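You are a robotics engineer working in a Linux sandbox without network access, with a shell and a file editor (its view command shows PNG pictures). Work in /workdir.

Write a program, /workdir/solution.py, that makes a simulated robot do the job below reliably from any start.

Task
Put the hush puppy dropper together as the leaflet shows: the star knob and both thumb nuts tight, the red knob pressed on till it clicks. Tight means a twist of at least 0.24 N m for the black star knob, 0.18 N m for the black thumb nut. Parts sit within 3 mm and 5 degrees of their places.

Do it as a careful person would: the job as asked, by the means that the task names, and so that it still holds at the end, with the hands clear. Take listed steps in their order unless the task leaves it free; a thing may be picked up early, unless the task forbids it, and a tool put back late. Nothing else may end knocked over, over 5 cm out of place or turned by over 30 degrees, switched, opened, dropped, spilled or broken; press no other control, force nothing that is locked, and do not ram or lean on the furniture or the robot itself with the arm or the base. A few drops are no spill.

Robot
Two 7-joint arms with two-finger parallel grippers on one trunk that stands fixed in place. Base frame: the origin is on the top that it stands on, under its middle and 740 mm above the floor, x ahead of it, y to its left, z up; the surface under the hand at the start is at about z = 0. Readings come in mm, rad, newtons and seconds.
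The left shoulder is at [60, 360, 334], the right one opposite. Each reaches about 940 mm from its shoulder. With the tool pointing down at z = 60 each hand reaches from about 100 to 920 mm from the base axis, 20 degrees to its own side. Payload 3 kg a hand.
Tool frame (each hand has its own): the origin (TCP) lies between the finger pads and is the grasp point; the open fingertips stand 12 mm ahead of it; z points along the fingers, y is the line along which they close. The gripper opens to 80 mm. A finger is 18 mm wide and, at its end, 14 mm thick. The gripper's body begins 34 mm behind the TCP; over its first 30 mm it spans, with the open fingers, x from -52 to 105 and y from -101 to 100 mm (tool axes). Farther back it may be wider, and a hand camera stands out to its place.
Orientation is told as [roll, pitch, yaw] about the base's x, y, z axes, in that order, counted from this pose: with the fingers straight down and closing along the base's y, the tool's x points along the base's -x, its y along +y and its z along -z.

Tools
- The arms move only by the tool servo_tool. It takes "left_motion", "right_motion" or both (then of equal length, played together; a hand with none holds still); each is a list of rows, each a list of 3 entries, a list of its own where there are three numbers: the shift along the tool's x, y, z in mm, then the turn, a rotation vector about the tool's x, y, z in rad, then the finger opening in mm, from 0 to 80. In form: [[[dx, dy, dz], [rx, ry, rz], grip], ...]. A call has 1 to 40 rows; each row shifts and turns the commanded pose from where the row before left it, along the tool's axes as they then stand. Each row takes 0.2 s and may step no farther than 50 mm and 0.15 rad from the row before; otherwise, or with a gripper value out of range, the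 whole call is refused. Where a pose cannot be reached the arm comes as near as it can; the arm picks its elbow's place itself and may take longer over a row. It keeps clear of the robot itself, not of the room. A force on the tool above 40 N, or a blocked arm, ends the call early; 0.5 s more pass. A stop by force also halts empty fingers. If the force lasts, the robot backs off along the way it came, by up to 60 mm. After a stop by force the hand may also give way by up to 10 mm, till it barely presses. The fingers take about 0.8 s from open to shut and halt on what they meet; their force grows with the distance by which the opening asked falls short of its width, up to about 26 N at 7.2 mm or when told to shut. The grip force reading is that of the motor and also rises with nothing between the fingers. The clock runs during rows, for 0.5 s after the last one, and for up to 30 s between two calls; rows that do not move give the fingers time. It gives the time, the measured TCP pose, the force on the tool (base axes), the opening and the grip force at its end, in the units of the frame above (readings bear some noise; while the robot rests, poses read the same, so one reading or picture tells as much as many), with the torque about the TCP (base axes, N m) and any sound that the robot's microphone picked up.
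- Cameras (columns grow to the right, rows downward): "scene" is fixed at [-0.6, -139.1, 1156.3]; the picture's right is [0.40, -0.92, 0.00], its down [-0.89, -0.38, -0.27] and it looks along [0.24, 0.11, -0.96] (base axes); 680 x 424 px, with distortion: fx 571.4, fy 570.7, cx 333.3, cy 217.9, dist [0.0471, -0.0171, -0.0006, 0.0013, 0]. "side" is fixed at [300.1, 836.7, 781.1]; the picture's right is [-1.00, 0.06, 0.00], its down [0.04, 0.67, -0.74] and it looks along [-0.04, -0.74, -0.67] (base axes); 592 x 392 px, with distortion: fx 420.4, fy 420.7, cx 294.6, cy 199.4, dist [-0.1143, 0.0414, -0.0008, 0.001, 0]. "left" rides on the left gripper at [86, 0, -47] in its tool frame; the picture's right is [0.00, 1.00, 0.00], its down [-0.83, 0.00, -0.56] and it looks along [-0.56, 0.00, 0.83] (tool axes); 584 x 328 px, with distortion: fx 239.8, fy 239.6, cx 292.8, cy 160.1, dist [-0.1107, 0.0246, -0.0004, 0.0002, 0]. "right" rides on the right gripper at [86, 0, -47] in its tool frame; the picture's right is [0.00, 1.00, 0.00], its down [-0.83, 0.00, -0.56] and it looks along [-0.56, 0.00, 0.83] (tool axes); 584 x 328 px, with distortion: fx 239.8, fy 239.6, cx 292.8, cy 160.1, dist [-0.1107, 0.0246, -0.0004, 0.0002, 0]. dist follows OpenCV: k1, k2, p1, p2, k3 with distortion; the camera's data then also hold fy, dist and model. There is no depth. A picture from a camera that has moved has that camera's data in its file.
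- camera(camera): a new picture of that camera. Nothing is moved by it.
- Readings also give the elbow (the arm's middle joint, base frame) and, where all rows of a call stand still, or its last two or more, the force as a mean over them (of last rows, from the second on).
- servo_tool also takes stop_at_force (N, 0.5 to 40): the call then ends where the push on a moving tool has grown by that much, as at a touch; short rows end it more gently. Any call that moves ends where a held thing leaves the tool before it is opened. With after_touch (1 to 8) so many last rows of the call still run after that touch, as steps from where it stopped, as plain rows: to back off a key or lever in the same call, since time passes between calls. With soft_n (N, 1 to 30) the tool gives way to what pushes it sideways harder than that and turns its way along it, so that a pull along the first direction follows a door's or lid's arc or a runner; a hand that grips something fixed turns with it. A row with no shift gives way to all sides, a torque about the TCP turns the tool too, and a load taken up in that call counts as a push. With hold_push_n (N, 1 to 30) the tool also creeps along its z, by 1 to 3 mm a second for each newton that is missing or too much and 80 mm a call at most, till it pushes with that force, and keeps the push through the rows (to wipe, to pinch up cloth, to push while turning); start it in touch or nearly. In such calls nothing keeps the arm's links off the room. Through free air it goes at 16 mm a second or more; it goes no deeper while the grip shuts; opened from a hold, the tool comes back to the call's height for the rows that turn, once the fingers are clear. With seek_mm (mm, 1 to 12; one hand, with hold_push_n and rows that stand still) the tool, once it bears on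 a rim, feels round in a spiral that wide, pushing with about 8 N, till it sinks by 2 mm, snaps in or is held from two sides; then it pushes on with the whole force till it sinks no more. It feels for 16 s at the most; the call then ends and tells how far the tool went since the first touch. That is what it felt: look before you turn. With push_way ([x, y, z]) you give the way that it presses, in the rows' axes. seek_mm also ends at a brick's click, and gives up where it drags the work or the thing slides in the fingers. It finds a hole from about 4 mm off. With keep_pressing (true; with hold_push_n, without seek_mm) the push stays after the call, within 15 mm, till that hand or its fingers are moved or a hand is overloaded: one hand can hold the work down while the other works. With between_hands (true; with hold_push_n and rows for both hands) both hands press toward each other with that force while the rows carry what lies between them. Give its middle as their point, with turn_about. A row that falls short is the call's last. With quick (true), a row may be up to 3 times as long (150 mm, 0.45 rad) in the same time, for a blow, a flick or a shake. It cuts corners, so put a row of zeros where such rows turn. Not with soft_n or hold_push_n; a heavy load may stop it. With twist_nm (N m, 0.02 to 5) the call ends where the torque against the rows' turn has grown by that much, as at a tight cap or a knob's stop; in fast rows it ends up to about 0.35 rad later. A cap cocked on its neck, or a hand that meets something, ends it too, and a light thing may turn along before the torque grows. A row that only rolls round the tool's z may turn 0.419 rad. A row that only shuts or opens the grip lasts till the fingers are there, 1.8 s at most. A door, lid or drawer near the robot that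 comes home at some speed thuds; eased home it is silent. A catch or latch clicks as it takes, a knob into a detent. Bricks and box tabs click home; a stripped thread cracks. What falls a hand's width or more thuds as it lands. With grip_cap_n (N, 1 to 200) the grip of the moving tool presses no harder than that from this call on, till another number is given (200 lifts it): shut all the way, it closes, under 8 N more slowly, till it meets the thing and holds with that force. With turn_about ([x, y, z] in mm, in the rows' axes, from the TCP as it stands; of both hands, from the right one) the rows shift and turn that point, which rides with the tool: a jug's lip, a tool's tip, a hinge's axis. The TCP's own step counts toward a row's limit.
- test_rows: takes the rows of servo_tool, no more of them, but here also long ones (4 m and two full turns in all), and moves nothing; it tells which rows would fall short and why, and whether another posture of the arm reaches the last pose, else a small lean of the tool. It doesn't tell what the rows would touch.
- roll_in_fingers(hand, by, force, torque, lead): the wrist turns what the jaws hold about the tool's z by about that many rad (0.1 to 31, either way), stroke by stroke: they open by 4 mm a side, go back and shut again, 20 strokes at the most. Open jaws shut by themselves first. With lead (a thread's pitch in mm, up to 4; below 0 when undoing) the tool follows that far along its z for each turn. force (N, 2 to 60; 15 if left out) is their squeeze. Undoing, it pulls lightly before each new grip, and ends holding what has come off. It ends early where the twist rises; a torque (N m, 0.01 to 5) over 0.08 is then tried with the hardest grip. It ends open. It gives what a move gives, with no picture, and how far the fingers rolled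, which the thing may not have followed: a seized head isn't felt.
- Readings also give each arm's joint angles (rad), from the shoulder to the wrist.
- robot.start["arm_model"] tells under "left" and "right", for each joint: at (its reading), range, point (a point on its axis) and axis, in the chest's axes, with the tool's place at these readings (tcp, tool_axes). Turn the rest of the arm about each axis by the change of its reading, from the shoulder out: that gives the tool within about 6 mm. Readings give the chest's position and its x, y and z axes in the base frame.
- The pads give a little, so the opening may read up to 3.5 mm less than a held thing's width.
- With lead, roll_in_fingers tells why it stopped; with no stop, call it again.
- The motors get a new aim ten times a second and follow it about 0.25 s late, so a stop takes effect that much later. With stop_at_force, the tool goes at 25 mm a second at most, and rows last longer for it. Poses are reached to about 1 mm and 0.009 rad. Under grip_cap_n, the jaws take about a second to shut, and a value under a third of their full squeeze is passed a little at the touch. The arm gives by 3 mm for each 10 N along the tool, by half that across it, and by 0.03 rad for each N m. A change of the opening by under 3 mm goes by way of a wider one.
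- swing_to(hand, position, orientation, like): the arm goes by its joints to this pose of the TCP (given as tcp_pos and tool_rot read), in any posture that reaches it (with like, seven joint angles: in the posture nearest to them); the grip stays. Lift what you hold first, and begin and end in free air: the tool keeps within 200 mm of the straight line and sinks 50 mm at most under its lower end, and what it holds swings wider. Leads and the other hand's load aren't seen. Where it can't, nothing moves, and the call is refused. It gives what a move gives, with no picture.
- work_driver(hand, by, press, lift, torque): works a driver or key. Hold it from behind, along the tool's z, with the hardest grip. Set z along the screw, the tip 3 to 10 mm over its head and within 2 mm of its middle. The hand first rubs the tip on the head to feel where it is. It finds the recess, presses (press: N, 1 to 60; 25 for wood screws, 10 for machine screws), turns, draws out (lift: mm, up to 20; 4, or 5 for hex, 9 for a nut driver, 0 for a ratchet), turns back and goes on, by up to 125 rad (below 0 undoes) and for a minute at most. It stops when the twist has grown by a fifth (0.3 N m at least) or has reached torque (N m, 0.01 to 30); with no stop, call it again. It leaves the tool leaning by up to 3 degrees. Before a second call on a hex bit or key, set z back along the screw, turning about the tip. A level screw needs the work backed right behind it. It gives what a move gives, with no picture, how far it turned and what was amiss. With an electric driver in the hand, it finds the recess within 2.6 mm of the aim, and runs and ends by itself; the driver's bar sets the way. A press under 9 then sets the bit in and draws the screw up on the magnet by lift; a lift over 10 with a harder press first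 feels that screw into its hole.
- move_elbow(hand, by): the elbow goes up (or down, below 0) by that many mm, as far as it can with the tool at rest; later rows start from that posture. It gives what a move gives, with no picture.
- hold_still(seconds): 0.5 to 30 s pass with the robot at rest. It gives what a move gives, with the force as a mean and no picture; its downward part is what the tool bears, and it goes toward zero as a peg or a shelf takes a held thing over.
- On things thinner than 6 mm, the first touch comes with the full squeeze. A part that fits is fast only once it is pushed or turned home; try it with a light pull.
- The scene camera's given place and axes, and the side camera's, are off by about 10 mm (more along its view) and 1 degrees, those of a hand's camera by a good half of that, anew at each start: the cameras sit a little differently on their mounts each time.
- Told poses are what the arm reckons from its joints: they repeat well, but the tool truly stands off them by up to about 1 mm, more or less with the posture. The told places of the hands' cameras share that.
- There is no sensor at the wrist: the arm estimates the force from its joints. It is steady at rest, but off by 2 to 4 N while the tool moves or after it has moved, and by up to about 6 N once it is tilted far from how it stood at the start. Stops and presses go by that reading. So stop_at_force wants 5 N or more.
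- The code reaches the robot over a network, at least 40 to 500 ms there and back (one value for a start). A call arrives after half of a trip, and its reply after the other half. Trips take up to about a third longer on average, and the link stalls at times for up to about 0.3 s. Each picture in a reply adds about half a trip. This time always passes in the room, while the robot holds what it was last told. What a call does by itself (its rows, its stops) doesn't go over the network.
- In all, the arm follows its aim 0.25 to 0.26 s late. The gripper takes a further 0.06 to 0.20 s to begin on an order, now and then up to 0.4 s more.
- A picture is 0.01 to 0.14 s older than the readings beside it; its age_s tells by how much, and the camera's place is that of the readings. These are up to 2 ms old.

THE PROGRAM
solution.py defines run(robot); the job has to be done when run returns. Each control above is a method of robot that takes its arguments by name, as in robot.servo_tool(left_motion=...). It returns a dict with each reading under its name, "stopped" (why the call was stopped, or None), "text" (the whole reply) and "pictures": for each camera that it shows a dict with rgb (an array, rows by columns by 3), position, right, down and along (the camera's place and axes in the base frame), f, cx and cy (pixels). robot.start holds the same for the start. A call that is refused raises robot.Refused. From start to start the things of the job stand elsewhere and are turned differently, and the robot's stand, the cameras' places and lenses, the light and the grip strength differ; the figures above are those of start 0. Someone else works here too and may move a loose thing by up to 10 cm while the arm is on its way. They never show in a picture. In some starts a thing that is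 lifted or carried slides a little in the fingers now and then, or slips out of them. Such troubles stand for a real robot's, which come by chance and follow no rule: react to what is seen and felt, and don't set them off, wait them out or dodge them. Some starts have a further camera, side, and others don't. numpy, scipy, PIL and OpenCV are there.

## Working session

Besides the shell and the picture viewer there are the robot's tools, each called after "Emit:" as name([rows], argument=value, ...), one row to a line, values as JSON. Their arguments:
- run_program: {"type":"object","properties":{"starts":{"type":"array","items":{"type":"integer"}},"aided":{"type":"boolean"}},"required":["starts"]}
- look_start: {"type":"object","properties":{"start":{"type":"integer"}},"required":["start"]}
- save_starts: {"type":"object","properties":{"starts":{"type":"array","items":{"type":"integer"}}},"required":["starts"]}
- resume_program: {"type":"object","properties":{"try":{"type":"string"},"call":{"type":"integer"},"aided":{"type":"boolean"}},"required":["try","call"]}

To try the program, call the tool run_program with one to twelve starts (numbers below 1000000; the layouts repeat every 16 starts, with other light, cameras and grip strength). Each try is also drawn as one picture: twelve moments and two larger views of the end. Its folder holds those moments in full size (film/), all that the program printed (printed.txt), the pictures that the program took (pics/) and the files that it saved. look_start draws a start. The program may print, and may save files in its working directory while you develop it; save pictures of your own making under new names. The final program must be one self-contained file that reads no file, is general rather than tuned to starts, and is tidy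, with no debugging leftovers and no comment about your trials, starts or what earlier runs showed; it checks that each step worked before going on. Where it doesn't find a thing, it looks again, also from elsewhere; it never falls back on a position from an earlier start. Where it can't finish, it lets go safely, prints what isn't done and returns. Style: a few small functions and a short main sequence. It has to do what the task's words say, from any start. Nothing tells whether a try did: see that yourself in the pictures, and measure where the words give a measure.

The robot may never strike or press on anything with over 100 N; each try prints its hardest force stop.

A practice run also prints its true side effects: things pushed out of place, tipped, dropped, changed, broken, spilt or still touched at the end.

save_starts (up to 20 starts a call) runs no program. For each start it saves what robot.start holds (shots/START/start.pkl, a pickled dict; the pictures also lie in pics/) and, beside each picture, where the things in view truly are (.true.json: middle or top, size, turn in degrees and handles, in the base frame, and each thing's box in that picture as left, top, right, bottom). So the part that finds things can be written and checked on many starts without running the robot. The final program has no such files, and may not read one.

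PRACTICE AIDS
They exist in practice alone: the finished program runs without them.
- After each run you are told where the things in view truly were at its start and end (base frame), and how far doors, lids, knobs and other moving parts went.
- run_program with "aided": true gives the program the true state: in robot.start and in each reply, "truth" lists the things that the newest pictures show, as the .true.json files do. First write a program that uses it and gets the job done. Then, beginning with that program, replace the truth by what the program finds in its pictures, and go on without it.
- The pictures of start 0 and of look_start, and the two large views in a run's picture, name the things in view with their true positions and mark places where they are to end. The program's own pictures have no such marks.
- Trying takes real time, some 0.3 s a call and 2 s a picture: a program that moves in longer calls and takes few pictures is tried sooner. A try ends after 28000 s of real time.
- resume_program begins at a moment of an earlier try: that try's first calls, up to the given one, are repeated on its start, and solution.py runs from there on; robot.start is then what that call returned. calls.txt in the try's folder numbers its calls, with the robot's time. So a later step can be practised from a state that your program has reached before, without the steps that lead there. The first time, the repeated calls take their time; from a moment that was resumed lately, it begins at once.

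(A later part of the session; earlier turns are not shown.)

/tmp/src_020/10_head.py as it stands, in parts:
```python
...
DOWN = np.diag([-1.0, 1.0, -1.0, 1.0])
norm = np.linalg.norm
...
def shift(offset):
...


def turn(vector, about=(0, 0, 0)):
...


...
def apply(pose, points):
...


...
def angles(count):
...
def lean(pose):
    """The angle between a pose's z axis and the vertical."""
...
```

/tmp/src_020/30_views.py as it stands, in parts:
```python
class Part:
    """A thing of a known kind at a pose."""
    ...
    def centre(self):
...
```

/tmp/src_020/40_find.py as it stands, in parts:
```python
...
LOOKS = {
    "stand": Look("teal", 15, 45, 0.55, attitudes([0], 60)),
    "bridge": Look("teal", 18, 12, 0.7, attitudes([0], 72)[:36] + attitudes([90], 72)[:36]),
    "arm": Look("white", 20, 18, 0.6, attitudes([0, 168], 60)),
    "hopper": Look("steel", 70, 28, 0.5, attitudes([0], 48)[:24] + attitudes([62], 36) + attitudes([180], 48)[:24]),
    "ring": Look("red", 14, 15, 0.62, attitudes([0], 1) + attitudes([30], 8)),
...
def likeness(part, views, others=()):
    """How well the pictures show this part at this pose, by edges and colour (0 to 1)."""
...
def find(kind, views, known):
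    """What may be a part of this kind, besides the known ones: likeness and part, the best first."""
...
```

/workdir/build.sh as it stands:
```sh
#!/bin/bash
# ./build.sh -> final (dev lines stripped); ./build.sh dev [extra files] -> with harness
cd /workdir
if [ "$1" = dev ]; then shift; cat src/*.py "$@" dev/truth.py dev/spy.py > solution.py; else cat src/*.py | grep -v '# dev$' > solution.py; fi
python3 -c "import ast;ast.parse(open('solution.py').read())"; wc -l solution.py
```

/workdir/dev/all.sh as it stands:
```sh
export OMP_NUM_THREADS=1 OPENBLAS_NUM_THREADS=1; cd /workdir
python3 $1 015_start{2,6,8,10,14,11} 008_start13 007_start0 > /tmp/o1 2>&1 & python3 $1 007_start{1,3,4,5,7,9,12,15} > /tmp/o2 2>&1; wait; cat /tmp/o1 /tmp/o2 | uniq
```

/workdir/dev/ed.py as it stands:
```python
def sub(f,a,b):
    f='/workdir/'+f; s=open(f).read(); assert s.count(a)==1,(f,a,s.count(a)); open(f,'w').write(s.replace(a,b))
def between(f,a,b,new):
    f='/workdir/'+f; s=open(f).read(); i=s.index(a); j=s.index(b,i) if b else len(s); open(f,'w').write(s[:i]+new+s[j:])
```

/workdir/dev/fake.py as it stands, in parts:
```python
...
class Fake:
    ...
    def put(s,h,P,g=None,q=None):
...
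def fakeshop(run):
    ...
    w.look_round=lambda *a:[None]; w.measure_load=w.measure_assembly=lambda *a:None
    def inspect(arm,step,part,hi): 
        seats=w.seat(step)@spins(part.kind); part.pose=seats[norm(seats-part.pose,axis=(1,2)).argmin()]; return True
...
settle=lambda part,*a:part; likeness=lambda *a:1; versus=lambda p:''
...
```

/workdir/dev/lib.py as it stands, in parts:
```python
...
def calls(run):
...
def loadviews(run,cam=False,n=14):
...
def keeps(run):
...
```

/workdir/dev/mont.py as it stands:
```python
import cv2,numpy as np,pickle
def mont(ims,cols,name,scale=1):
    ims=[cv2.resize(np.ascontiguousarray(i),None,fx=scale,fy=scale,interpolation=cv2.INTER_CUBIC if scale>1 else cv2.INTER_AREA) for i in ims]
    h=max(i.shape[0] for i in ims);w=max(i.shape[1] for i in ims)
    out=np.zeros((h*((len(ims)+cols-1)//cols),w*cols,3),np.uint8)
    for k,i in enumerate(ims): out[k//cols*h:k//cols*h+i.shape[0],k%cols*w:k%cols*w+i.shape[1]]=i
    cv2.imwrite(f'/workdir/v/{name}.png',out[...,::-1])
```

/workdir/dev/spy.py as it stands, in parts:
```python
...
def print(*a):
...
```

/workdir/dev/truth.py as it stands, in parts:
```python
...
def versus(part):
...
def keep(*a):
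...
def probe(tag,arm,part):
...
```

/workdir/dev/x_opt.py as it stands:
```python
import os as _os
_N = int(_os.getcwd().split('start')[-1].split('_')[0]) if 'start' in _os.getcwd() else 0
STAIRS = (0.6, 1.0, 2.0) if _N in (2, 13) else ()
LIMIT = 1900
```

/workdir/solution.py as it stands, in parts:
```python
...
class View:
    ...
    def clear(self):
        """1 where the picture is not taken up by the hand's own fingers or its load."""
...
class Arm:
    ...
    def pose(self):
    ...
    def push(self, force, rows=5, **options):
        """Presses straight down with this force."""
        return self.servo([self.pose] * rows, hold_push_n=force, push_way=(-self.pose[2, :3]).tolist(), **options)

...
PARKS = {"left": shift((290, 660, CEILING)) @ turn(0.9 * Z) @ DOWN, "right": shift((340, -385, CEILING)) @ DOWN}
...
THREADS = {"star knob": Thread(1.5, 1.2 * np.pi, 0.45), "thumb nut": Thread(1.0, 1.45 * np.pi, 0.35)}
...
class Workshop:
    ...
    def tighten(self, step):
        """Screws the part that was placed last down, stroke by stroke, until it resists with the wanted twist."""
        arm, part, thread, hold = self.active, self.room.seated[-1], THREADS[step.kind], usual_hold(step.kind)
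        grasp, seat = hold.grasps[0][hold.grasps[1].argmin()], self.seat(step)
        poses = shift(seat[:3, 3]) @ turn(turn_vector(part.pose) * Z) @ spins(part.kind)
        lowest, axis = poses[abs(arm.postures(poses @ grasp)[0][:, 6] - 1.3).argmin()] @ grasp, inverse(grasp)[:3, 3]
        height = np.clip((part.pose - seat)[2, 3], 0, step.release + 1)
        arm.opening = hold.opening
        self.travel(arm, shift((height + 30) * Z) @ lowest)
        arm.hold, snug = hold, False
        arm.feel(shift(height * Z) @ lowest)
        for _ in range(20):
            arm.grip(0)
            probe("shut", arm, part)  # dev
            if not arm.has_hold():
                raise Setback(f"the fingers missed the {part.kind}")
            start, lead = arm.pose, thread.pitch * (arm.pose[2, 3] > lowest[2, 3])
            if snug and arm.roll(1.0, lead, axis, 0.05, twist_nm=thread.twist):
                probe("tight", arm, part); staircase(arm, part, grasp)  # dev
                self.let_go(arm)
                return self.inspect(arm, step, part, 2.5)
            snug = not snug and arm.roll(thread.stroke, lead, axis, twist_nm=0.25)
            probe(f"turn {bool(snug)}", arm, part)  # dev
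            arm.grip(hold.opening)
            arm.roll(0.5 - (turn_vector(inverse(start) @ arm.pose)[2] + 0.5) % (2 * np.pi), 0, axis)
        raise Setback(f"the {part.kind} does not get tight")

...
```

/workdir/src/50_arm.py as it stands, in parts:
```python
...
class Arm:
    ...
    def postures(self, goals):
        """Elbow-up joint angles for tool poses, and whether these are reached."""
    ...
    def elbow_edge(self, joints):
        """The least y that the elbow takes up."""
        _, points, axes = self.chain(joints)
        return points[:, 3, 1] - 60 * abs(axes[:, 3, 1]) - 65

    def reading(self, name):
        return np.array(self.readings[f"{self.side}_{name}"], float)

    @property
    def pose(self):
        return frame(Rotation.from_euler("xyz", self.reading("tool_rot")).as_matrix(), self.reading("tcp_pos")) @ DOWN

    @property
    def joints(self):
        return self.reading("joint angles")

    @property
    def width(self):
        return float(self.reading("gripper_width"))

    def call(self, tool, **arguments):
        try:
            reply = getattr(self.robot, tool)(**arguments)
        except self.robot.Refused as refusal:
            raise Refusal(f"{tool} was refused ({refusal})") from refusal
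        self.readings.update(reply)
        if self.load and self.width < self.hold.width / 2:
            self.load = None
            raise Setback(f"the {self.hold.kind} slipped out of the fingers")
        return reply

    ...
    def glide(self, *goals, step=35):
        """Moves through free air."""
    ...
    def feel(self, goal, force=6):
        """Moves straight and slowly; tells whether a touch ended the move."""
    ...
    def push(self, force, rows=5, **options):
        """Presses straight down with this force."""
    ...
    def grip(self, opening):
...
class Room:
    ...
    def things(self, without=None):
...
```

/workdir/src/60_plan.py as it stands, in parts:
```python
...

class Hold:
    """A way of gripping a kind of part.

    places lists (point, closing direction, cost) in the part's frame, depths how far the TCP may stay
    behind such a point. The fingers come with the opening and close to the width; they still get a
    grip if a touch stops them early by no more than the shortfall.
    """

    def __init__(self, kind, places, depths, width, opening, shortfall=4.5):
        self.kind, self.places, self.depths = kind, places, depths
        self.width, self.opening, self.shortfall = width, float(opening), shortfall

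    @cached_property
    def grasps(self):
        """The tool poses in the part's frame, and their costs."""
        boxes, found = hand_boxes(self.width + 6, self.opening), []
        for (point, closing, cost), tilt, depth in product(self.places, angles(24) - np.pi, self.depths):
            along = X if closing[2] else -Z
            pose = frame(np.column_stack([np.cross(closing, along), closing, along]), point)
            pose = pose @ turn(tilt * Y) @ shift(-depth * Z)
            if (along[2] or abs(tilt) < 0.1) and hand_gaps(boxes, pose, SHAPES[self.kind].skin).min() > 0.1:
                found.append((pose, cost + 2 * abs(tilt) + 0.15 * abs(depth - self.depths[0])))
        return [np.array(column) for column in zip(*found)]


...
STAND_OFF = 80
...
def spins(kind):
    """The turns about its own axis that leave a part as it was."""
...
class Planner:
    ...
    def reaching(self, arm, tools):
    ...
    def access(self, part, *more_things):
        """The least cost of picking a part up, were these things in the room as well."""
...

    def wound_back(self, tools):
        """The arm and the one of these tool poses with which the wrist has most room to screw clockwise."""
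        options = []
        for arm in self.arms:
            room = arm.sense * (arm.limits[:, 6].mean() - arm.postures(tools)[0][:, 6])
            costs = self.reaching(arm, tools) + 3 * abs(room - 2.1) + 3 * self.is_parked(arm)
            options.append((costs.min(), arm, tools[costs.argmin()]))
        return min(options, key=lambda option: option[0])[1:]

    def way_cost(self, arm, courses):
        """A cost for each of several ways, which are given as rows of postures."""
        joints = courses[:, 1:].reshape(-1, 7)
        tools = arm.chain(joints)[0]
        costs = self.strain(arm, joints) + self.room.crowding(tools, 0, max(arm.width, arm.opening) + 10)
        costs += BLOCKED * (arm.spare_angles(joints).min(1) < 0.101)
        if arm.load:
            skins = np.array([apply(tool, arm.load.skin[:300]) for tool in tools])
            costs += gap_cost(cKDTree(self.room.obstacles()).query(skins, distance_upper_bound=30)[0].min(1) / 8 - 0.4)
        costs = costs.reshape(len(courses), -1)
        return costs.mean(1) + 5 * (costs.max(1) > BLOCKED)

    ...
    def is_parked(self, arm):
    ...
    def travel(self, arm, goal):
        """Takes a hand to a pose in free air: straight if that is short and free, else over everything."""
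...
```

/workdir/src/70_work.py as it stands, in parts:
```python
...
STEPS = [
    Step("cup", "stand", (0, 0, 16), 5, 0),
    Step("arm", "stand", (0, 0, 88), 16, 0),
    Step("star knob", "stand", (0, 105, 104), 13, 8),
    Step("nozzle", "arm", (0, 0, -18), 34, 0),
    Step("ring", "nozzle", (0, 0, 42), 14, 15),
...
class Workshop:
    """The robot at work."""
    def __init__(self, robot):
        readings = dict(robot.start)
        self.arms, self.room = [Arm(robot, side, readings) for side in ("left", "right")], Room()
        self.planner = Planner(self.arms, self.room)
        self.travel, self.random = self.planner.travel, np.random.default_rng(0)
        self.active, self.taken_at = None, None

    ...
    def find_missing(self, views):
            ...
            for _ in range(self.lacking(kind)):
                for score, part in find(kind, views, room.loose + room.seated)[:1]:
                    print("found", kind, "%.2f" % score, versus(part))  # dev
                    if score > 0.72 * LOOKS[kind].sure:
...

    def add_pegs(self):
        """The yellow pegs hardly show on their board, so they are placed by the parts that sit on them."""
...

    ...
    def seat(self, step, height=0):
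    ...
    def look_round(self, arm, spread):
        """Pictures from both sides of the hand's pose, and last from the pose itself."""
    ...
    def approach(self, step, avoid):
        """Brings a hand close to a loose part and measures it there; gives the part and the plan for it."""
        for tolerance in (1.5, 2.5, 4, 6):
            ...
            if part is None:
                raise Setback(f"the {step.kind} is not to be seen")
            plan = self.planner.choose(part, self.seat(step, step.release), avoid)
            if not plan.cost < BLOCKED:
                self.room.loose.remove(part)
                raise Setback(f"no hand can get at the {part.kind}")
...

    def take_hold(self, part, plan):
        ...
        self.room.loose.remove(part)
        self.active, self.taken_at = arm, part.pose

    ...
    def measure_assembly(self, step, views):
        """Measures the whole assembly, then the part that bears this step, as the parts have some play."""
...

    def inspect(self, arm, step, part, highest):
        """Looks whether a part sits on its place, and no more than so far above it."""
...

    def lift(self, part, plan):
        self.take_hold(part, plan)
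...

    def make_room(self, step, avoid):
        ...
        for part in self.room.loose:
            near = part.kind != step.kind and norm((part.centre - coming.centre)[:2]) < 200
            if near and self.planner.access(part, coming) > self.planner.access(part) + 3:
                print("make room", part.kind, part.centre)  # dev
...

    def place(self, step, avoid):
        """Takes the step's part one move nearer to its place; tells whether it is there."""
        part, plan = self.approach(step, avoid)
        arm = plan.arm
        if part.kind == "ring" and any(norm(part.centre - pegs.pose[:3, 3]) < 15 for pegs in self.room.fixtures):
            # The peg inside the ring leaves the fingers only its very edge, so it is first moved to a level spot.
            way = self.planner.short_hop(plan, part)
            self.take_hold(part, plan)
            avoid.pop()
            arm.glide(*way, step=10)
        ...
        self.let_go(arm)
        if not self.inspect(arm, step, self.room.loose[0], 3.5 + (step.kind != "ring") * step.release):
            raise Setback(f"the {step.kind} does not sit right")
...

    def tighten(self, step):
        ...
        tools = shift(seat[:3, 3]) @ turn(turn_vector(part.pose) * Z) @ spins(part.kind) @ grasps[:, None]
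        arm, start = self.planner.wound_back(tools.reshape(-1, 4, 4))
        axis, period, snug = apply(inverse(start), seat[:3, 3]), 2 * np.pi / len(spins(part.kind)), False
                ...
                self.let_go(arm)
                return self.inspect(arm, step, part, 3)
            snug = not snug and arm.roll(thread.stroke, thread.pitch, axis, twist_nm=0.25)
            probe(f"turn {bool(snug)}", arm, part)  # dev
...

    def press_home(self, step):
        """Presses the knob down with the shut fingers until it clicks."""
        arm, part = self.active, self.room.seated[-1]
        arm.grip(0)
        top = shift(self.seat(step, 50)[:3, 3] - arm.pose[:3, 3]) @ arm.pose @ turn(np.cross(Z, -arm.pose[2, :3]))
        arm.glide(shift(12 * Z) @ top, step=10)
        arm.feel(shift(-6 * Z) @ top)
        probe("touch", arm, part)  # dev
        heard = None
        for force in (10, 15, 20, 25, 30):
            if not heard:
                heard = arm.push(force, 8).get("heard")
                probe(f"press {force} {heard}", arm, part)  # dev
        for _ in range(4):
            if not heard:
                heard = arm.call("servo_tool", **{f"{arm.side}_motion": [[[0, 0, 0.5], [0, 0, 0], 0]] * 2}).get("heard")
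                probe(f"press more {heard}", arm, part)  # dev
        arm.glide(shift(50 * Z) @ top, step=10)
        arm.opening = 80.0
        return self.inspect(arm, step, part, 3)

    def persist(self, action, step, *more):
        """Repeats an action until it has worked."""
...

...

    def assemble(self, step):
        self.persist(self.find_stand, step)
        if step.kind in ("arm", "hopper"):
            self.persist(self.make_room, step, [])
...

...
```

```bash
cd /workdir && export OMP_NUM_THREADS=1 OPENBLAS_NUM_THREADS=1; cat > /tmp/e4.py <<'E'
exec(open('/workdir/dev/ed.py').read())
W='src/70_work.py'; P='src/60_plan.py'
sub(P,'product(self.places, angles(24) - np.pi, self.depths)','product(self.places, TILTS, self.depths)')
sub(P,'''class Hold:''','''TILTS = np.radians([*range(-180, 180, 15), -38, -22, 22, 38])


class Hold:''')
# perched search and accepting a part that already sits
sub(W,'''                for score, part in find(kind, views, room.loose + room.seated)[:1]:
''','''                matches = find(kind, views, room.loose + room.seated) + self.find_on_seat(kind, views)
                for score, part in sorted(matches, key=lambda found: -found[0])[:1]:
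''')
sub(W,'''    def add_pegs''','''    def find_on_seat(self, kind, views):
        """Poses on or just over its place that the part now being fitted could have, each with its likeness."""
        if kind != self.step.kind or not self.room.seated:
            return []
        seats = [self.seat(self.step, height) for height in {0, self.step.release}]
        turns = angles(20)[:4] if kind == "star knob" else [0]
        parts = [settle(Part(kind, seat @ turn(angle * Z)), views, self.room.seated) for seat, angle in product(seats, turns)]
        return [(likeness(part, views, self.room.seated), part) for part in parts if self.sits(part, self.step.release)]

    def sits(self, part, height):
        """Whether the part that is being fitted is on its place, or not much more than this height above it."""
        seats = self.seat(self.step) @ spins(part.kind)
        x, y, z = part.centre - apply(seats[norm(seats - part.pose, axis=(1, 2)).argmin()], part.shape.centre)
        return np.hypot(x, y) < 4 and -4 < z < 3.5 + height * (part.kind != "ring") and lean(part.pose) < 0.17

    def add_pegs''')
between(W,'    def inspect','    def lift','''    def inspect(self, arm, step, part, height=0):
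        """Looks whether a part sits on its place, or at most at this height above it."""
        views, others = self.look_round(arm, 50), self.room.things(part)
        self.measure_assembly(step, views)
        seen = settle(part, views, others)
        matches = [(likeness(seen, views, others), seen)] + self.find_on_seat(part.kind, views, others)
        score, seen = max(matches, key=lambda found: found[0] + 0.05 * self.sits(found[1], height))
        part.pose = seen.pose
        print("seated", part.kind, (part.pose - self.seat(step))[:3, 3], "%.2f" % score, versus(part)); keep("seated", part.kind, part.pose)  # dev
        return score > 0.45 * LOOKS[part.kind].sure and self.sits(part, height)

''')
sub(W,'self.find_on_seat(kind, views)\n','self.find_on_seat(kind, views, room.seated)\n')
sub(W,'def find_on_seat(self, kind, views):','def find_on_seat(self, kind, views, others):')
sub(W,'views, self.room.seated) for seat, angle','views, others) for seat, angle')
sub(W,'[(likeness(part, views, self.room.seated), part)','[(likeness(part, views, others), part)')
sub(W,'self.room.loose[0], 3.5 + (step.kind != "ring") * step.release)','self.room.loose[0], step.release)')
sub(W,'''                return self.inspect(arm, step, part, 3)
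            snug''','''                return self.inspect(arm, step, part)
            snug''')
sub(W,'return self.inspect(arm, step, part, 3)','return self.inspect(arm, step, part)')
E
python3 /tmp/e4.py; python3 /tmp/t.py | head -20
```

```text
0 right (22,) z [-0.4  0.  -0.9] x [ 0.9 -0.  -0.4] cost 4.4 spare 5 17 crowd 0.8 [ 1.2  0.9  0.1  1.5  0.4  0.9 -2.1]
0 right (15,) z [-0.2  0.1 -1. ] x [ 0.9 -0.3 -0.3] cost 6.6 spare -6 17 crowd 0.2 [ 1.2  0.9  0.1  1.7  0.3  0.7 -1.8]
0 right (30,) z [-0.4 -0.2 -0.9] x [-0.8 -0.4  0.5] cost 15.1 spare -23 22 crowd 0.2 [1.2 1.1 0.1 1.1 0.3 1.3 0.6]
6 right (15,) z [-0.3  0.  -1. ] x [ 1.  -0.  -0.3] cost 7.7 spare -7 17 crowd 0.3 [ 1.3  0.9  0.1  1.6  0.3  0.8 -2. ]
6 right (22,) z [-0.3 -0.2 -0.9] x [ 0.8  0.5 -0.4] cost 14.1 spare -21 21 crowd 1.3 [ 1.3  1.   0.1  1.3  0.2  1.1 -2.5]
6 right (30,) z [-0.4 -0.2 -0.9] x [-0.8 -0.4  0.5] cost 17.1 spare -24 22 crowd 1.1 [1.2 1.1 0.1 1.2 0.3 1.3 0.6]
```

```bash
cd /workdir && grep -h NOTE runs/0{17,18,19,20}*/log.txt | sed 's/^\[[0-9 ]*\] //; s/[0-9.]\+/#/g' | sort | uniq -c | sort -rn | head; grep -l 'red knob' runs/01[4-9]*/log.txt | while read f; do sed -n '/===== 11/,$p' $f | grep -e felt -e ' P ' -e seated | head -8 | cut -c1-170 | sed "s|^|${f:5:12} |"; done | head -24
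```

```text
      6 NOTE the right forearm leant on something, up to # N 
      1 NOTE heard thud
017_start10/ [750 1268] felt [0.54 0.11 0.19] [-1.3 -0.4  4.8]
017_start10/ [764 1284] seated red knob [-0.79  0.13  1.22] 0.69 at [318.5 205.3 221.6] lean 0.0 | err [-0.5  0.3  0.2] tilt 0
```

```bash
cd /workdir && export OMP_NUM_THREADS=1 OPENBLAS_NUM_THREADS=1; cat > /tmp/e5.py <<'E'
exec(open('/workdir/dev/ed.py').read())
W='src/70_work.py'; P='src/60_plan.py'; A='src/50_arm.py'
between(P,'    def wound_back','    def way_cost','''    def handiest(self, tools, wound_back=0):
        """The best arm and the best of these tool poses, with the wrist wound back by about this angle."""
        options = []
        for arm in self.arms:
            wound = arm.sense * (arm.limits[:, 6].mean() - arm.postures(tools)[0][:, 6])
            costs = self.reaching(arm, tools) + 3 * abs(wound - wound_back) + 3 * self.is_parked(arm)
            options.append((costs.min(), arm, tools[costs.argmin()]))
        return min(options, key=lambda option: option[0])[1:]

''')
sub(W,'self.planner.wound_back(tools.reshape(-1, 4, 4))','self.planner.handiest(tools.reshape(-1, 4, 4), thread.stroke / 2)')
sub(W,'self.active, self.taken_at = None, None','self.step, self.taken_at = STEPS[0], None')
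sub(W,'self.active, self.taken_at = arm, part.pose','self.taken_at = part.pose')
sub(W,'''    def assemble(self, step):
''','''    def assemble(self, step):
        self.step = step
''')
sub(W,'''                matches = find(kind, views, room.loose + room.seated) + self.find_on_seat(kind, views, room.seated)
''','''                matches = find(kind, views, room.loose + room.seated)
                matches += [(0.8 * score, part) for score, part in self.find_on_seat(kind, views, room.seated)]
''')
sub(W,'''        return np.hypot(x, y) < 4 and -4 < z < 3.5 + height * (part.kind != "ring") and lean(part.pose) < 0.17
''','''        highest = 3.5 + height * (part.kind != "ring")
        return part.kind == self.step.kind and np.hypot(x, y) < 4 and -4 < z < highest and lean(part.pose) < 0.17
''')
sub(W,'"""Whether the part that is being fitted is on its place,','"""Whether this is the part being fitted and on its place,')
sub(W,'''is not to be seen")
''','''is not to be seen")
            if self.sits(part, step.release):
                return part, None
''')
sub(W,'gives the part and the plan for it."""','gives it and, if it needs one, a plan."""')
sub(W,'''        part, plan = self.approach(step, avoid)
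        arm = plan.arm
''','''        part, plan = self.approach(step, avoid)
        if not plan:
            self.room.loose.remove(part)
            self.room.seated.append(part)
            return True
        arm = plan.arm
''')
sub(W,'''[:2]) < 200
            if near and self.planner.access(part, coming) > self.planner.access(part) + 3:''','''[:2]) < 220
            if near and self.planner.access(part, coming) > self.planner.access(part) + 2.5:''')
between(W,'    def press_home','    def persist','''    def press_home(self, step):
        """Presses the knob down with the shut fingers, harder and harder, until it clicks."""
        part = self.room.seated[-1]
        arm, top = self.planner.handiest(shift((*part.centre[:2], self.seat(step, 50)[2, 3])) @ spins(part.kind) @ DOWN)
        self.travel(arm, shift(45 * Z) @ top)
        arm.grip(0)
        arm.glide(shift(12 * Z) @ top, step=10)
        arm.feel(shift(-6 * Z) @ top)
        probe("touch", arm, part)  # dev
        for force in (12, 18, 24, 30):
            if "click" not in arm.sounds:
                arm.push(force, 10)
                probe(f"press {force} {arm.sounds}", arm, part)  # dev
        for _ in range(6):
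            if "click" not in arm.sounds:
                arm.call("servo_tool", **{f"{arm.side}_motion": [[[0, 0, 0.5], [0, 0, 0], 0]] * 2})
                probe(f"press more {arm.sounds}", arm, part)  # dev
        arm.glide(shift(45 * Z) @ top, step=10)
        arm.opening = 80.0
        return self.inspect(arm, step, part) and "click" in arm.sounds

''')
sub(A,'''        self.readings.update(reply)
''','''        self.readings.update(reply, sounds=f"{self.sounds} {reply.get('heard') or ''}".strip())
''')
sub(A,'''    @property
    def width(self):''','''    @property
    def sounds(self):
        """What has been heard since a part was last picked up."""
        return self.readings.get("sounds", "")

    @property
    def width(self):''')
sub(W,'self.taken_at = part.pose','self.taken_at, arm.readings["sounds"] = part.pose, ""')
E
python3 /tmp/e5.py; sed -i 's/007_start{1,3,4,5,7,9,12,15}/007_start{1,3,5,7,9,12,15} 020_start4/' dev/all.sh; (time bash dev/all.sh dev/fake.py) > /tmp/all.txt 2>&1 &
sleep 570; cut -c1-170 /tmp/o1 /tmp/o2
```

```text
(no output)
```

```bash
cd /workdir; for i in $(seq 56); do pgrep -f dev/fake.py >/dev/null || break; sleep 10; done; cut -c1-170 /tmp/o1 /tmp/o2 | uniq | head -90
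```

```text
015_start2
   choose cup left total 7.6 direct fitter right 2.9 tilt 45 world 45 [ 0. -4. 22.]
   sim 607 cpu 121
015_start6
   make room thumb nut [187.2  285.09   8.1 ]
   sim 577 cpu 176
015_start8
   sim 533 cpu 83
015_start10
   sim 566 cpu 152
015_start14
   make room thumb nut [207.96 273.95   8.64]
   sim 564 cpu 148
015_start11
   choose thumb nut left total 8.0 direct fitter right 0.1 tilt 22 world 22 [ 0.  3. 17.]
   sim 534 cpu 91
008_start13
   make room red knob [432.5   61.66  20.42]
   choose red knob right total 9.7 direct fitter right 0.0 tilt 15 world 15 [ 0.  0. 22.]
   choose star knob left total 8.5 direct fitter right 0.0 tilt 90 world 16 [ 1. -5. 20.]
   sim 646 cpu 131
007_start0
   sim 637 cpu 126
007_start1
   choose hopper left total 14.7 direct fitter right 0.0 tilt 22 world 45 [40. 31. 73.]
   sim 565 cpu 114
007_start3
   sim 557 cpu 116
007_start5
   sim 579 cpu 154
007_start7
   sim 548 cpu 101
007_start9
   make room thumb nut [186.68 303.35   7.56]
   sim 621 cpu 136
007_start12
   choose thumb nut right total 7.1 direct fitter right 0.1 tilt 38 world 38 [ 0. -7. 18.]
   sim 544 cpu 88
007_start15
   choose nozzle left total 20.3 STAGED fitter left 0.3 tilt 75 world 52 [ 0.  9. 41.]
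   sim 619 cpu 109
hopper missed
020_start4
   make room thumb nut [317.62 102.62   7.54]
   choose ring left total inf STAGED fitter right 0.1 tilt 30 world 30 [19.  5. 12.]
   Setback with the ring: no hand can get at the ring
Traceback (most recent call last):
  File "/workdir/dev/fake.py", line 50, in <module>
    try: w.assemble(step)
         ~~~~~~~~~~^^^^^^
  File "/workdir/src/70_work.py", line 413, in assemble
    self.persist(self.place, step, [])
    ~~~~~~~~~~~~^^^^^^^^^^^^^^^^^^^^^^
  File "/workdir/src/70_work.py", line 397, in persist
    if action(step, *more):
       ~~~~~~^^^^^^^^^^^^^
  File "/workdir/src/70_work.py", line 315, in place
    part, plan = self.approach(step, avoid)
                 ~~~~~~~~~~~~~^^^^^^^^^^^^^
  File "/workdir/src/70_work.py", line 155, in approach
    self.survey()
    ~~~~~~~~~~~^^
  File "/workdir/src/70_work.py", line 67, in survey
    arm.mount = calibrate(seen)
                ~~~~~~~~~^^^^^^
  File "/workdir/src/30_views.py", line 221, in calibrate
    first, second, first_rays, second_rays = matched_rays(views)
                                             ~~~~~~~~~~~~^^^^^^^
  File "/workdir/src/30_views.py", line 199, in matched_rays
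    spots, traits = sift.detectAndCompute(view.rgb, cv2.erode(view.clear, np.ones((25, 25))))
                                          ^^^^^^^^
AttributeError: 'NoneType' object has no attribute 'rgb'
```

```bash
cd /workdir; export OMP_NUM_THREADS=1 OPENBLAS_NUM_THREADS=1; python3 - <<'E'
import pickle,numpy as np
a=pickle.load(open('runs/020_start4/room.pkl','rb')); b=pickle.load(open('runs/020_start4/ck0.pkl','rb'))['room']
for r in (a,b): print([(k,p[:3,3].round().astype(int).tolist()) for k,p in r['loose']+r['fixtures']])
pickle.dump(b,open('runs/020_start4/room.pkl','wb'))
E
python3 dev/fake.py 020_start4 2>&1 | cut -c1-170 | head -12; dev/L 020_start4 0 1 | head -3;  grep -e found runs/020_start4/log.txt | grep -e hopper -e spring | cut -c1-140
```

```text
[('bridge', [310, -29, 16]), ('arm', [519, -71, 8]), ('ring', [134, 80, 16]), ('plunger', [445, 50, 8]), ('red knob', [139, 80, 0]), ('cup', [225, 714, 16]), ('nozzle', [367, 367, 8]), ('thumb nut', [143, 232, 0]), ('thumb nut', [318, 103, 0]), ('star knob', [330, -211, 0]), ('spring', [388, 427, 8]), ('hopper', [375, 556, 8])]
[('bridge', [310, -35, 15]), ('arm', [372, 391, 7]), ('hopper', [375, 555, 9]), ('ring', [360, -30, 16]), ('plunger', [446, 50, 9]), ('red knob', [140, 79, 0]), ('cup', [393, -104, 9]), ('nozzle', [211, 165, 1]), ('thumb nut', [144, 233, 0]), ('thumb nut', [318, 97, 3]), ('star knob', [330, -210, 1]), ('spring', [460, -172, 8]), ('pegs', [360, -30, 8])]
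020_start4
   choose spring left total inf STAGED fitter right 1.3 tilt 45 world 135 [ 0.  4. 31.]
   Setback with the spring: no hand can get at the spring
Traceback (most recent call last):
  File "/workdir/dev/fake.py", line 50, in <module>
    try: w.assemble(step)
         ~~~~~~~~~~^^^^^^
  File "/workdir/src/70_work.py", line 413, in assemble
    self.persist(self.place, step, [])
    ~~~~~~~~~~~~^^^^^^^^^^^^^^^^^^^^^^
  File "/workdir/src/70_work.py", line 397, in persist
    if action(step, *more):
[108 159] ===== 0 cup
[108 159] choose cup right total 3.2 direct fitter right 2.7 tilt 30 world 30 [0. -2. 22.]
[110 179] cruise right 0 0.1 [[356.0, -195.0, 276.0], [373.0, -104.0, 205.0], [371.0, -67.0, 185.0]]
[108 159] found hopper 0.59 at [375.  555.5   8.5] lean 0.0 | err [ 0.  -0.5  0. ] tilt 0
[108 159] found spring 0.48 at [ 460.5 -172.4    7.8] lean 90.0 | err [ 0.6 -0.6 -1.2] tilt 90
```

```bash
cd /workdir; export OMP_NUM_THREADS=1 OPENBLAS_NUM_THREADS=1; head -20 runs/020_start4/log.txt | cut -c1-130; python3 - <<'E'
import pickle,numpy as np
np.set_printoptions(precision=3,suppress=True)
for r in ('020_start4','007_start4'): print({k:v[:3,3] for k,v in pickle.load(open(f'runs/{r}/mount0.pkl','rb')).items()})
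E
python3 dev/detail.py 020_start4 7 | cut -c1-150 | head -18
```

```text
[2 1] cruise right 0 0.1 [[558.0, -41.0, 346.0], [412.0, -333.0, 346.0], [340.0, -385.0, 390.0]]
[11 13] cruise left 0 0.1 [[376.0, 480.0, 303.0], [319.0, 497.0, 303.0], [304.0, 501.0, 300.0]]
[18 23] cruise left 0 0.3 [[304.0, 502.0, 300.0], [331.0, 283.0, 302.0], [302.0, 214.0, 303.0]]
[25 33] cruise left 0 0.1 [[302.0, 214.0, 303.0], [338.0, 192.0, 300.0], [350.0, 181.0, 297.0]]
[33 44] cruise left 0 0.1 [[349.0, 182.0, 297.0], [391.0, 428.0, 307.0], [365.0, 509.0, 303.0]]
[44 59] cruise left 0 0.0 [[399.0, 354.0, 302.0], [297.0, 124.0, 313.0], [225.0, 61.0, 303.0]]
[51 69] cruise left 0 0.1 [[225.0, 61.0, 303.0], [330.0, 155.0, 304.0], [355.0, 195.0, 297.0]]
[57 82] pads [-0.58  0.04  0.86] 1202
[57 82] mount left [ 83.14   5.07 -50.32]
[59 83] cruise left 0 0.1 [[355.0, 195.0, 297.0], [373.0, 557.0, 297.0], [290.0, 660.0, 390.0]]
[68 97] cruise right 0 0.0 [[376.0, -360.0, 303.0], [397.0, -359.0, 386.0], [400.0, -359.0, 390.0]]
[76 112] cruise right 0 0.1 [[399.0, -358.0, 390.0], [382.0, -170.0, 300.0], [350.0, -111.0, 297.0]]
[84 123] cruise right 0 0.0 [[350.0, -111.0, 297.0], [399.0, -180.0, 315.0], [419.0, -204.0, 303.0]]
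[91 134] cruise right 0 0.0 [[418.0, -205.0, 303.0], [291.0, -14.0, 311.0], [225.0, 39.0, 303.0]]
[102 148] cruise right 1 0.1 [[283.0, 140.0, 298.0], [359.0, -33.0, 301.0], [355.0, -195.0, 297.0]]
[108 159] pads [ 0.13  0.56 -0.51] 2045
[108 159] mount right [ 88.51   0.84 -50.05]
[108 159] found stand 0.66 at [344.9 200.   -0.9] lean 0.0 | err [-0.1  0.1 -1.4] tilt 0
[108 159] found bridge 0.82 at [310.4 -35.2  14.9] lean 0.0 | err [ 0.4 -0.2 -1.1] tilt 0
[108 159] found arm 0.72 at [372.3 391.4   7.3] lean 0.0 | err [ 0.5 -0.  -0.7] tilt 0
{'right': array([ 88.505,   0.838, -50.054]), 'left': array([ 83.144,   5.072, -50.321])}
{'right': array([ 88.463,   0.842, -50.087]), 'left': array([ 83.197,   5.223, -50.256])}
[ 461.65 -188.9     7.82] [ 0.07 -1.    0.  ]
19.4 168 left tilt 180 [ 0.  0. 22.] z [ 0.1 -1.   0. ] x [0. 0. 1.] pick inf (strain inf crowd 102.0) rest inf lean 0
19.4 168 left tilt 180 [ 0.  0. 27.] z [ 0.1 -1.   0. ] x [0. 0. 1.] pick inf (strain inf crowd 102.0) rest inf lean 0
19.4 168 left tilt 180 [ 0.  0. 18.] z [ 0.1 -1.   0. ] x [0. 0. 1.] pick inf (strain inf crowd 102.0) rest inf lean 0
19.4 168 left tilt 165 [ 0.  1. 22.] z [ 0.1 -1.   0.3] x [0.  0.3 1. ] pick inf (strain inf crowd 102.0) rest inf lean 0
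19.4 168 right tilt 180 [ 0.  0. 22.] z [ 0.1 -1.   0. ] x [0. 0. 1.] pick inf (strain 102.0 crowd 102.0) rest inf lean 0
19.4 168 right tilt 180 [ 0.  0. 27.] z [ 0.1 -1.   0. ] x [0. 0. 1.] pick inf (strain 102.0 crowd 102.0) rest inf lean 0
19.4 168 right tilt 180 [ 0.  0. 18.] z [ 0.1 -1.   0. ] x [0. 0. 1.] pick inf (strain 102.0 crowd 102.0) rest inf lean 0
19.4 168 right tilt 165 [ 0.  1. 22.] z [ 0.1 -1.   0.3] x [0.  0.3 1. ] pick inf (strain 102.0 crowd 102.0) rest inf lean 0
32.5 4 left tilt 90 [-14.   0.  16.] z [ 0.2  0.  -1. ] x [-1.  -0.1 -0.2] pick 0.8 (strain 0.1 crowd 0.5) rest inf lean 0
32.5 4 left tilt 90 [-12.   0.  16.] z [-0. -0. -1.] x [-1.  -0.1  0. ] pick 2.8 (strain 0.1 crowd 2.2) rest inf lean 0
32.5 4 left tilt 90 [-9.  0. 16.] z [-1.  -0.1  0. ] x [-0. -0. -1.] pick inf (strain inf crowd 102.8) rest inf lean 0
32.5 4 left tilt 90 [-5.  0. 16.] z [-1.  -0.1  0. ] x [-0. -0. -1.] pick inf (strain inf crowd 102.5) rest inf lean 0
32.5 4 right tilt 90 [-14.   0.  16.] z [ 0.2  0.  -1. ] x [-1.  -0.1 -0.2] pick 0.9 (strain 0.2 crowd 0.5) rest inf lean 0
32.5 4 right tilt 90 [-12.   0.  16.] z [-0. -0. -1.] x [-1.  -0.1  0. ] pick 2.8 (strain 0.1 crowd 2.2) rest inf lean 0
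32.5 4 right tilt 90 [-9.  0. 16.] z [-1.  -0.1  0. ] x [-0. -0. -1.] pick inf (strain 0.3 crowd 102.8) rest inf lean 0
32.5 4 right tilt 90 [-5.  0. 16.] z [-1.  -0.1  0. ] x [-0. -0. -1.] pick inf (strain 0.3 crowd 102.5) rest inf lean 0
```

```bash
cd /workdir; export OMP_NUM_THREADS=1 OPENBLAS_NUM_THREADS=1; python3 - <<'E'
exec(open('/workdir/dev/ed.py').read())
sub('src/60_plan.py','along = X if closing[2] else -Z','along = -Y if closing[2] else -Z')
E
python3 dev/fake.py 020_start4 2>&1 | cut -c1-170 | head -12; ls runs/020_start4/pics | head -20 | tr '\n' ' '
```

```text
020_start4
   choose spring left total 17.2 STAGED fitter right 1.3 tilt 90 world 13 [ 0. 14. 16.]
   thumb nut ['strain right [316.  99.  71.] 102 edge -269 q6 0.44 err 0']
   sim 598 cpu 117
000_left.json 000_left.png 000_right.json 000_right.png 000_scene.json 000_scene.png 000_side.json 000_side.png 011_left.json 011_left.png 019_left.json 019_left.png 028_left.json 028_left.png 038_left.json 038_left.png 047_left.json 047_left.png 051_left.json 051_left.png 
```

```bash
cd /workdir; echo "LIMIT = 2500" > dev/x_opt.py; ./build.sh dev dev/x_opt.py; python3 -m pyflakes src/*.py 2>/dev/null | head -3; cat src/*.py > /tmp/all.py; python3 - <<'E'
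import ast,builtins
t=ast.parse(open('/workdir/solution.py').read())
names={n.id for n in ast.walk(t) if isinstance(n,ast.Name) and isinstance(n.ctx,ast.Load)}
defs={n.id for n in ast.walk(t) if isinstance(n,ast.Name) and isinstance(n.ctx,ast.Store)}|{n.name for n in ast.walk(t) if isinstance(n,(ast.FunctionDef,ast.ClassDef))}|{a.arg for a in ast.walk(t) if isinstance(a,ast.arg)}|{(a.asname or a.name) for a in ast.walk(t) if isinstance(a,ast.alias)}|{h.name for h in ast.walk(t) if isinstance(h,ast.ExceptHandler)}
print(names-defs-set(dir(builtins)))
E
grep -n 'active' src/*.py; cat > dev/t33.py <<'E'
# tighten / press_home on the fake robot
NOFAKE=1
exec(open('/workdir/dev/fake.py').read())
probe=lambda *a:None
for run in sys.argv[1:]:
  for first in (0,1):
    w,f=fakeshop(run); del w.tighten,w.press_home; print=show; st=f.servo_tool; n=[0]; qs=[]
    def servo(**k):
        if 'twist_nm' in k:
            n[0]+=1
            if n[0]>3:
                h=[x for x in k if 'motion' in x][0]; k[h]=k[h][:3]; return {**st(**k),'stopped':'twist'}
        r=st(**k); qs.append([v for x,v in r.items() if 'joint' in x][0][6]); r['heard']='click' if k.get('hold_push_n',0)>20 else None; return r
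    f.servo_tool=servo
    for i,a in enumerate(w.arms): a.readings.update(f.put(a.side,shift((*w.room.seated[0].pose[:2,3],330))@DOWN if i==first else PARKS[a.side]))
    for step in STEPS:
        w.step=step; w.room.loose.remove(next(p for p in w.room.loose if p.kind==step.kind)); w.room.seated.append(Part(step.kind,w.seat(step))); n[0]=0; qs.clear()
        if step.kind in THREADS or step.kind=='red knob':
            r=(w.tighten if step.kind in THREADS else w.press_home)(step); builtins.print(run,step.kind,r,[a.side for a in w.arms if not w.planner.is_parked(a)],np.round([min(qs),max(qs)],2),f.worst); f.worst=[]
E
export OMP_NUM_THREADS=1 OPENBLAS_NUM_THREADS=1; python3 dev/t33.py 007_start12 015_start2 2>&1 | tail -20
```

```text
1759 solution.py
{'RESUME'}
Traceback (most recent call last):
  File "/workdir/dev/t33.py", line 19, in <module>
    r=(w.tighten if step.kind in THREADS else w.press_home)(step); builtins.print(run,step.kind,r,[a.side for a in w.arms if not w.planner.is_parked(a)],np.round([min(qs),max(qs)],2),f.worst); f.worst=[]
  File "/workdir/src/70_work.py", line 361, in tighten
    return self.inspect(arm, step, part)
           ~~~~~~~~~~~~^^^^^^^^^^^^^^^^^
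TypeError: fakeshop.<locals>.inspect() missing 1 required positional argument: 'hi'
```

```bash
cd /workdir; export OMP_NUM_THREADS=1 OPENBLAS_NUM_THREADS=1; sed -i 's/def inspect(arm,step,part,hi)/def inspect(arm,step,part,hi=0)/' dev/fake.py; python3 dev/t33.py 007_start12 015_start2 2>&1 | tail -20 | cut -c1-200; cat > dev/t34.py <<'E'
# replay inspect on recorded views
exec(open('/workdir/dev/lib.py').read())
import builtins
class R: pass
run=sys.argv[1]; V=loadviews(run); K=keeps(run); r=R(); r.start=calls(run)[0][2]; w=Workshop(r)
print=lambda *a: a[0]=='seated' and builtins.print(*a)
for k in K:
    if k[1]=='seated':
        cks=[pickle.load(open(f,'rb')) for f in glob.glob(f'/workdir/runs/{run}/ck*.pkl')]; ck=max((c for c in cks if c['call']<k[0]),key=lambda c:c['call'])
        for a,v in ck['room'].items(): setattr(w.room,a,[Part(*p) for p in v] if isinstance(v,list) else v)
        w.step=STEPS[ck['step']]; views=[v for v in V if v.call<=k[0]][-3:]; w.look_round=lambda *a:views; part=next(p for p in w.room.loose if p.kind==k[2]); part.pose=k[3]
        T=time.time(); builtins.print('   ',w.inspect(None,w.step,part,w.step.release),'%.1f'%(time.time()-T))
E
python3 dev/t34.py 020_start13 2>&1 | paste - - | cut -c1-140 | tail -22
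```

```text
007_start12 star knob True ['left'] [-2.33  1.49] []
007_start12 thumb nut True ['left'] [-2.87  1.28] []
007_start12 thumb nut True ['left'] [-2.4   1.34] []
007_start12 red knob True ['left'] [-0.67  1.11] []
007_start12 star knob True ['right'] [-2.75  1.19] []
007_start12 thumb nut True ['right'] [-2.83  0.86] ['strain right [199. -67. 263.] 102 edge -558 q4 0.18 err 0', 'strain right [199. -67. 243.] 102 edge -547 q4 0.13 err 0', 'strain right [199. -67. 2
007_start12 thumb nut True ['right'] [-2.77  1.4 ] ['strain right [218. -48. 318.] 102 edge -552 q4 0.34 err 0']
007_start12 red knob True ['right'] [-2.53 -0.67] []
015_start2 star knob True ['left'] [-2.74  1.15] []
015_start2 thumb nut True ['left'] [-2.65  1.14] []
015_start2 thumb nut True ['right'] [-2.98  1.15] []
015_start2 red knob True ['right'] [-2.75 -0.69] []
015_start2 star knob True ['right'] [-2.86  1.14] []
015_start2 thumb nut True ['right'] [-2.81  1.34] []
015_start2 thumb nut True ['right'] [-2.95  1.  ] []
015_start2 red knob True ['right'] [-2.73 -0.69] []
pads [-0.09  0.68  0.47] 1442	pads [-0.58  0.23 -1.32] 1478
seated cup [-1.08 -0.48  1.5 ] 0.87 at [332.  169.9  16.9] lean 0.0	    True 0.5
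seated arm [0.45 0.3  0.9 ] 0.68 at [333.6 169.6  88.4] lean 0.0	    True 0.8
seated star knob [-0.27 -0.16  7.44] 0.60 at [437.9 164.9 110.9] lean 0.0	    True 1.3
seated star knob [-0.35  0.2   0.46] 0.70 at [438.4 165.  104. ] lean 0.0	    True 1.3
seated star knob [-0.12  0.06  0.3 ] 0.70 at [438.3 165.1 103.7] lean 0.0	    True 1.3
seated nozzle [-0.08  0.23  0.53] 0.64 at [333.7 169.7  70.3] lean 0.0	    True 0.9
seated ring [-1.14 -0.16 -0.74] 0.91 at [332.6 169.  112.2] lean 0.0	    True 1.1
seated hopper [-0.18 -0.71 -0.4 ] 0.51 at [333.9 169.1 116.4] lean 0.0	    True 1.2
seated plunger [ 0.14  0.07 -0.17] 0.37 at [334.4 170.  104.6] lean 0.0	    True 1.3
seated spring [ 1.03 -1.64 -0.28] 0.46 at [336.1 168.4 164. ] lean 6.1	    True 1.4
seated bridge [-0.01  0.44  0.56] 0.76 at [334.6 170.6 196.9] lean 0.0	    True 1.6
seated thumb nut [0.69 0.62 5.68] 0.66 at [332.  100.7 211.8] lean 0.0	    True 1.6
```

```bash
cd /workdir; export OMP_NUM_THREADS=1 OPENBLAS_NUM_THREADS=1; python3 - <<'E'
exec(open('/workdir/dev/ed.py').read())
sub('src/60_plan.py','''            costs = self.reaching(arm, tools) + 3 * abs(wound - wound_back) + 3 * self.is_parked(arm)
''','''            costs = sum(self.reaching(arm, shift(rise * Z) @ tools) for rise in (0, 40, STAND_OFF))
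            costs += 6 * abs(wound - wound_back) + 3 * self.is_parked(arm)
''')
E
python3 dev/t33.py 007_start12 2>&1 | tail -4 | cut -c1-200;  ./build.sh dev dev/x_opt.py
```

```text
007_start12 star knob True ['right'] [-2.75  1.19] []
007_start12 thumb nut True ['left'] [-2.86  1.29] []
007_start12 thumb nut True ['left'] [-2.37  1.37] []
007_start12 red knob True ['left'] [-0.67  1.14] []
1760 solution.py
```

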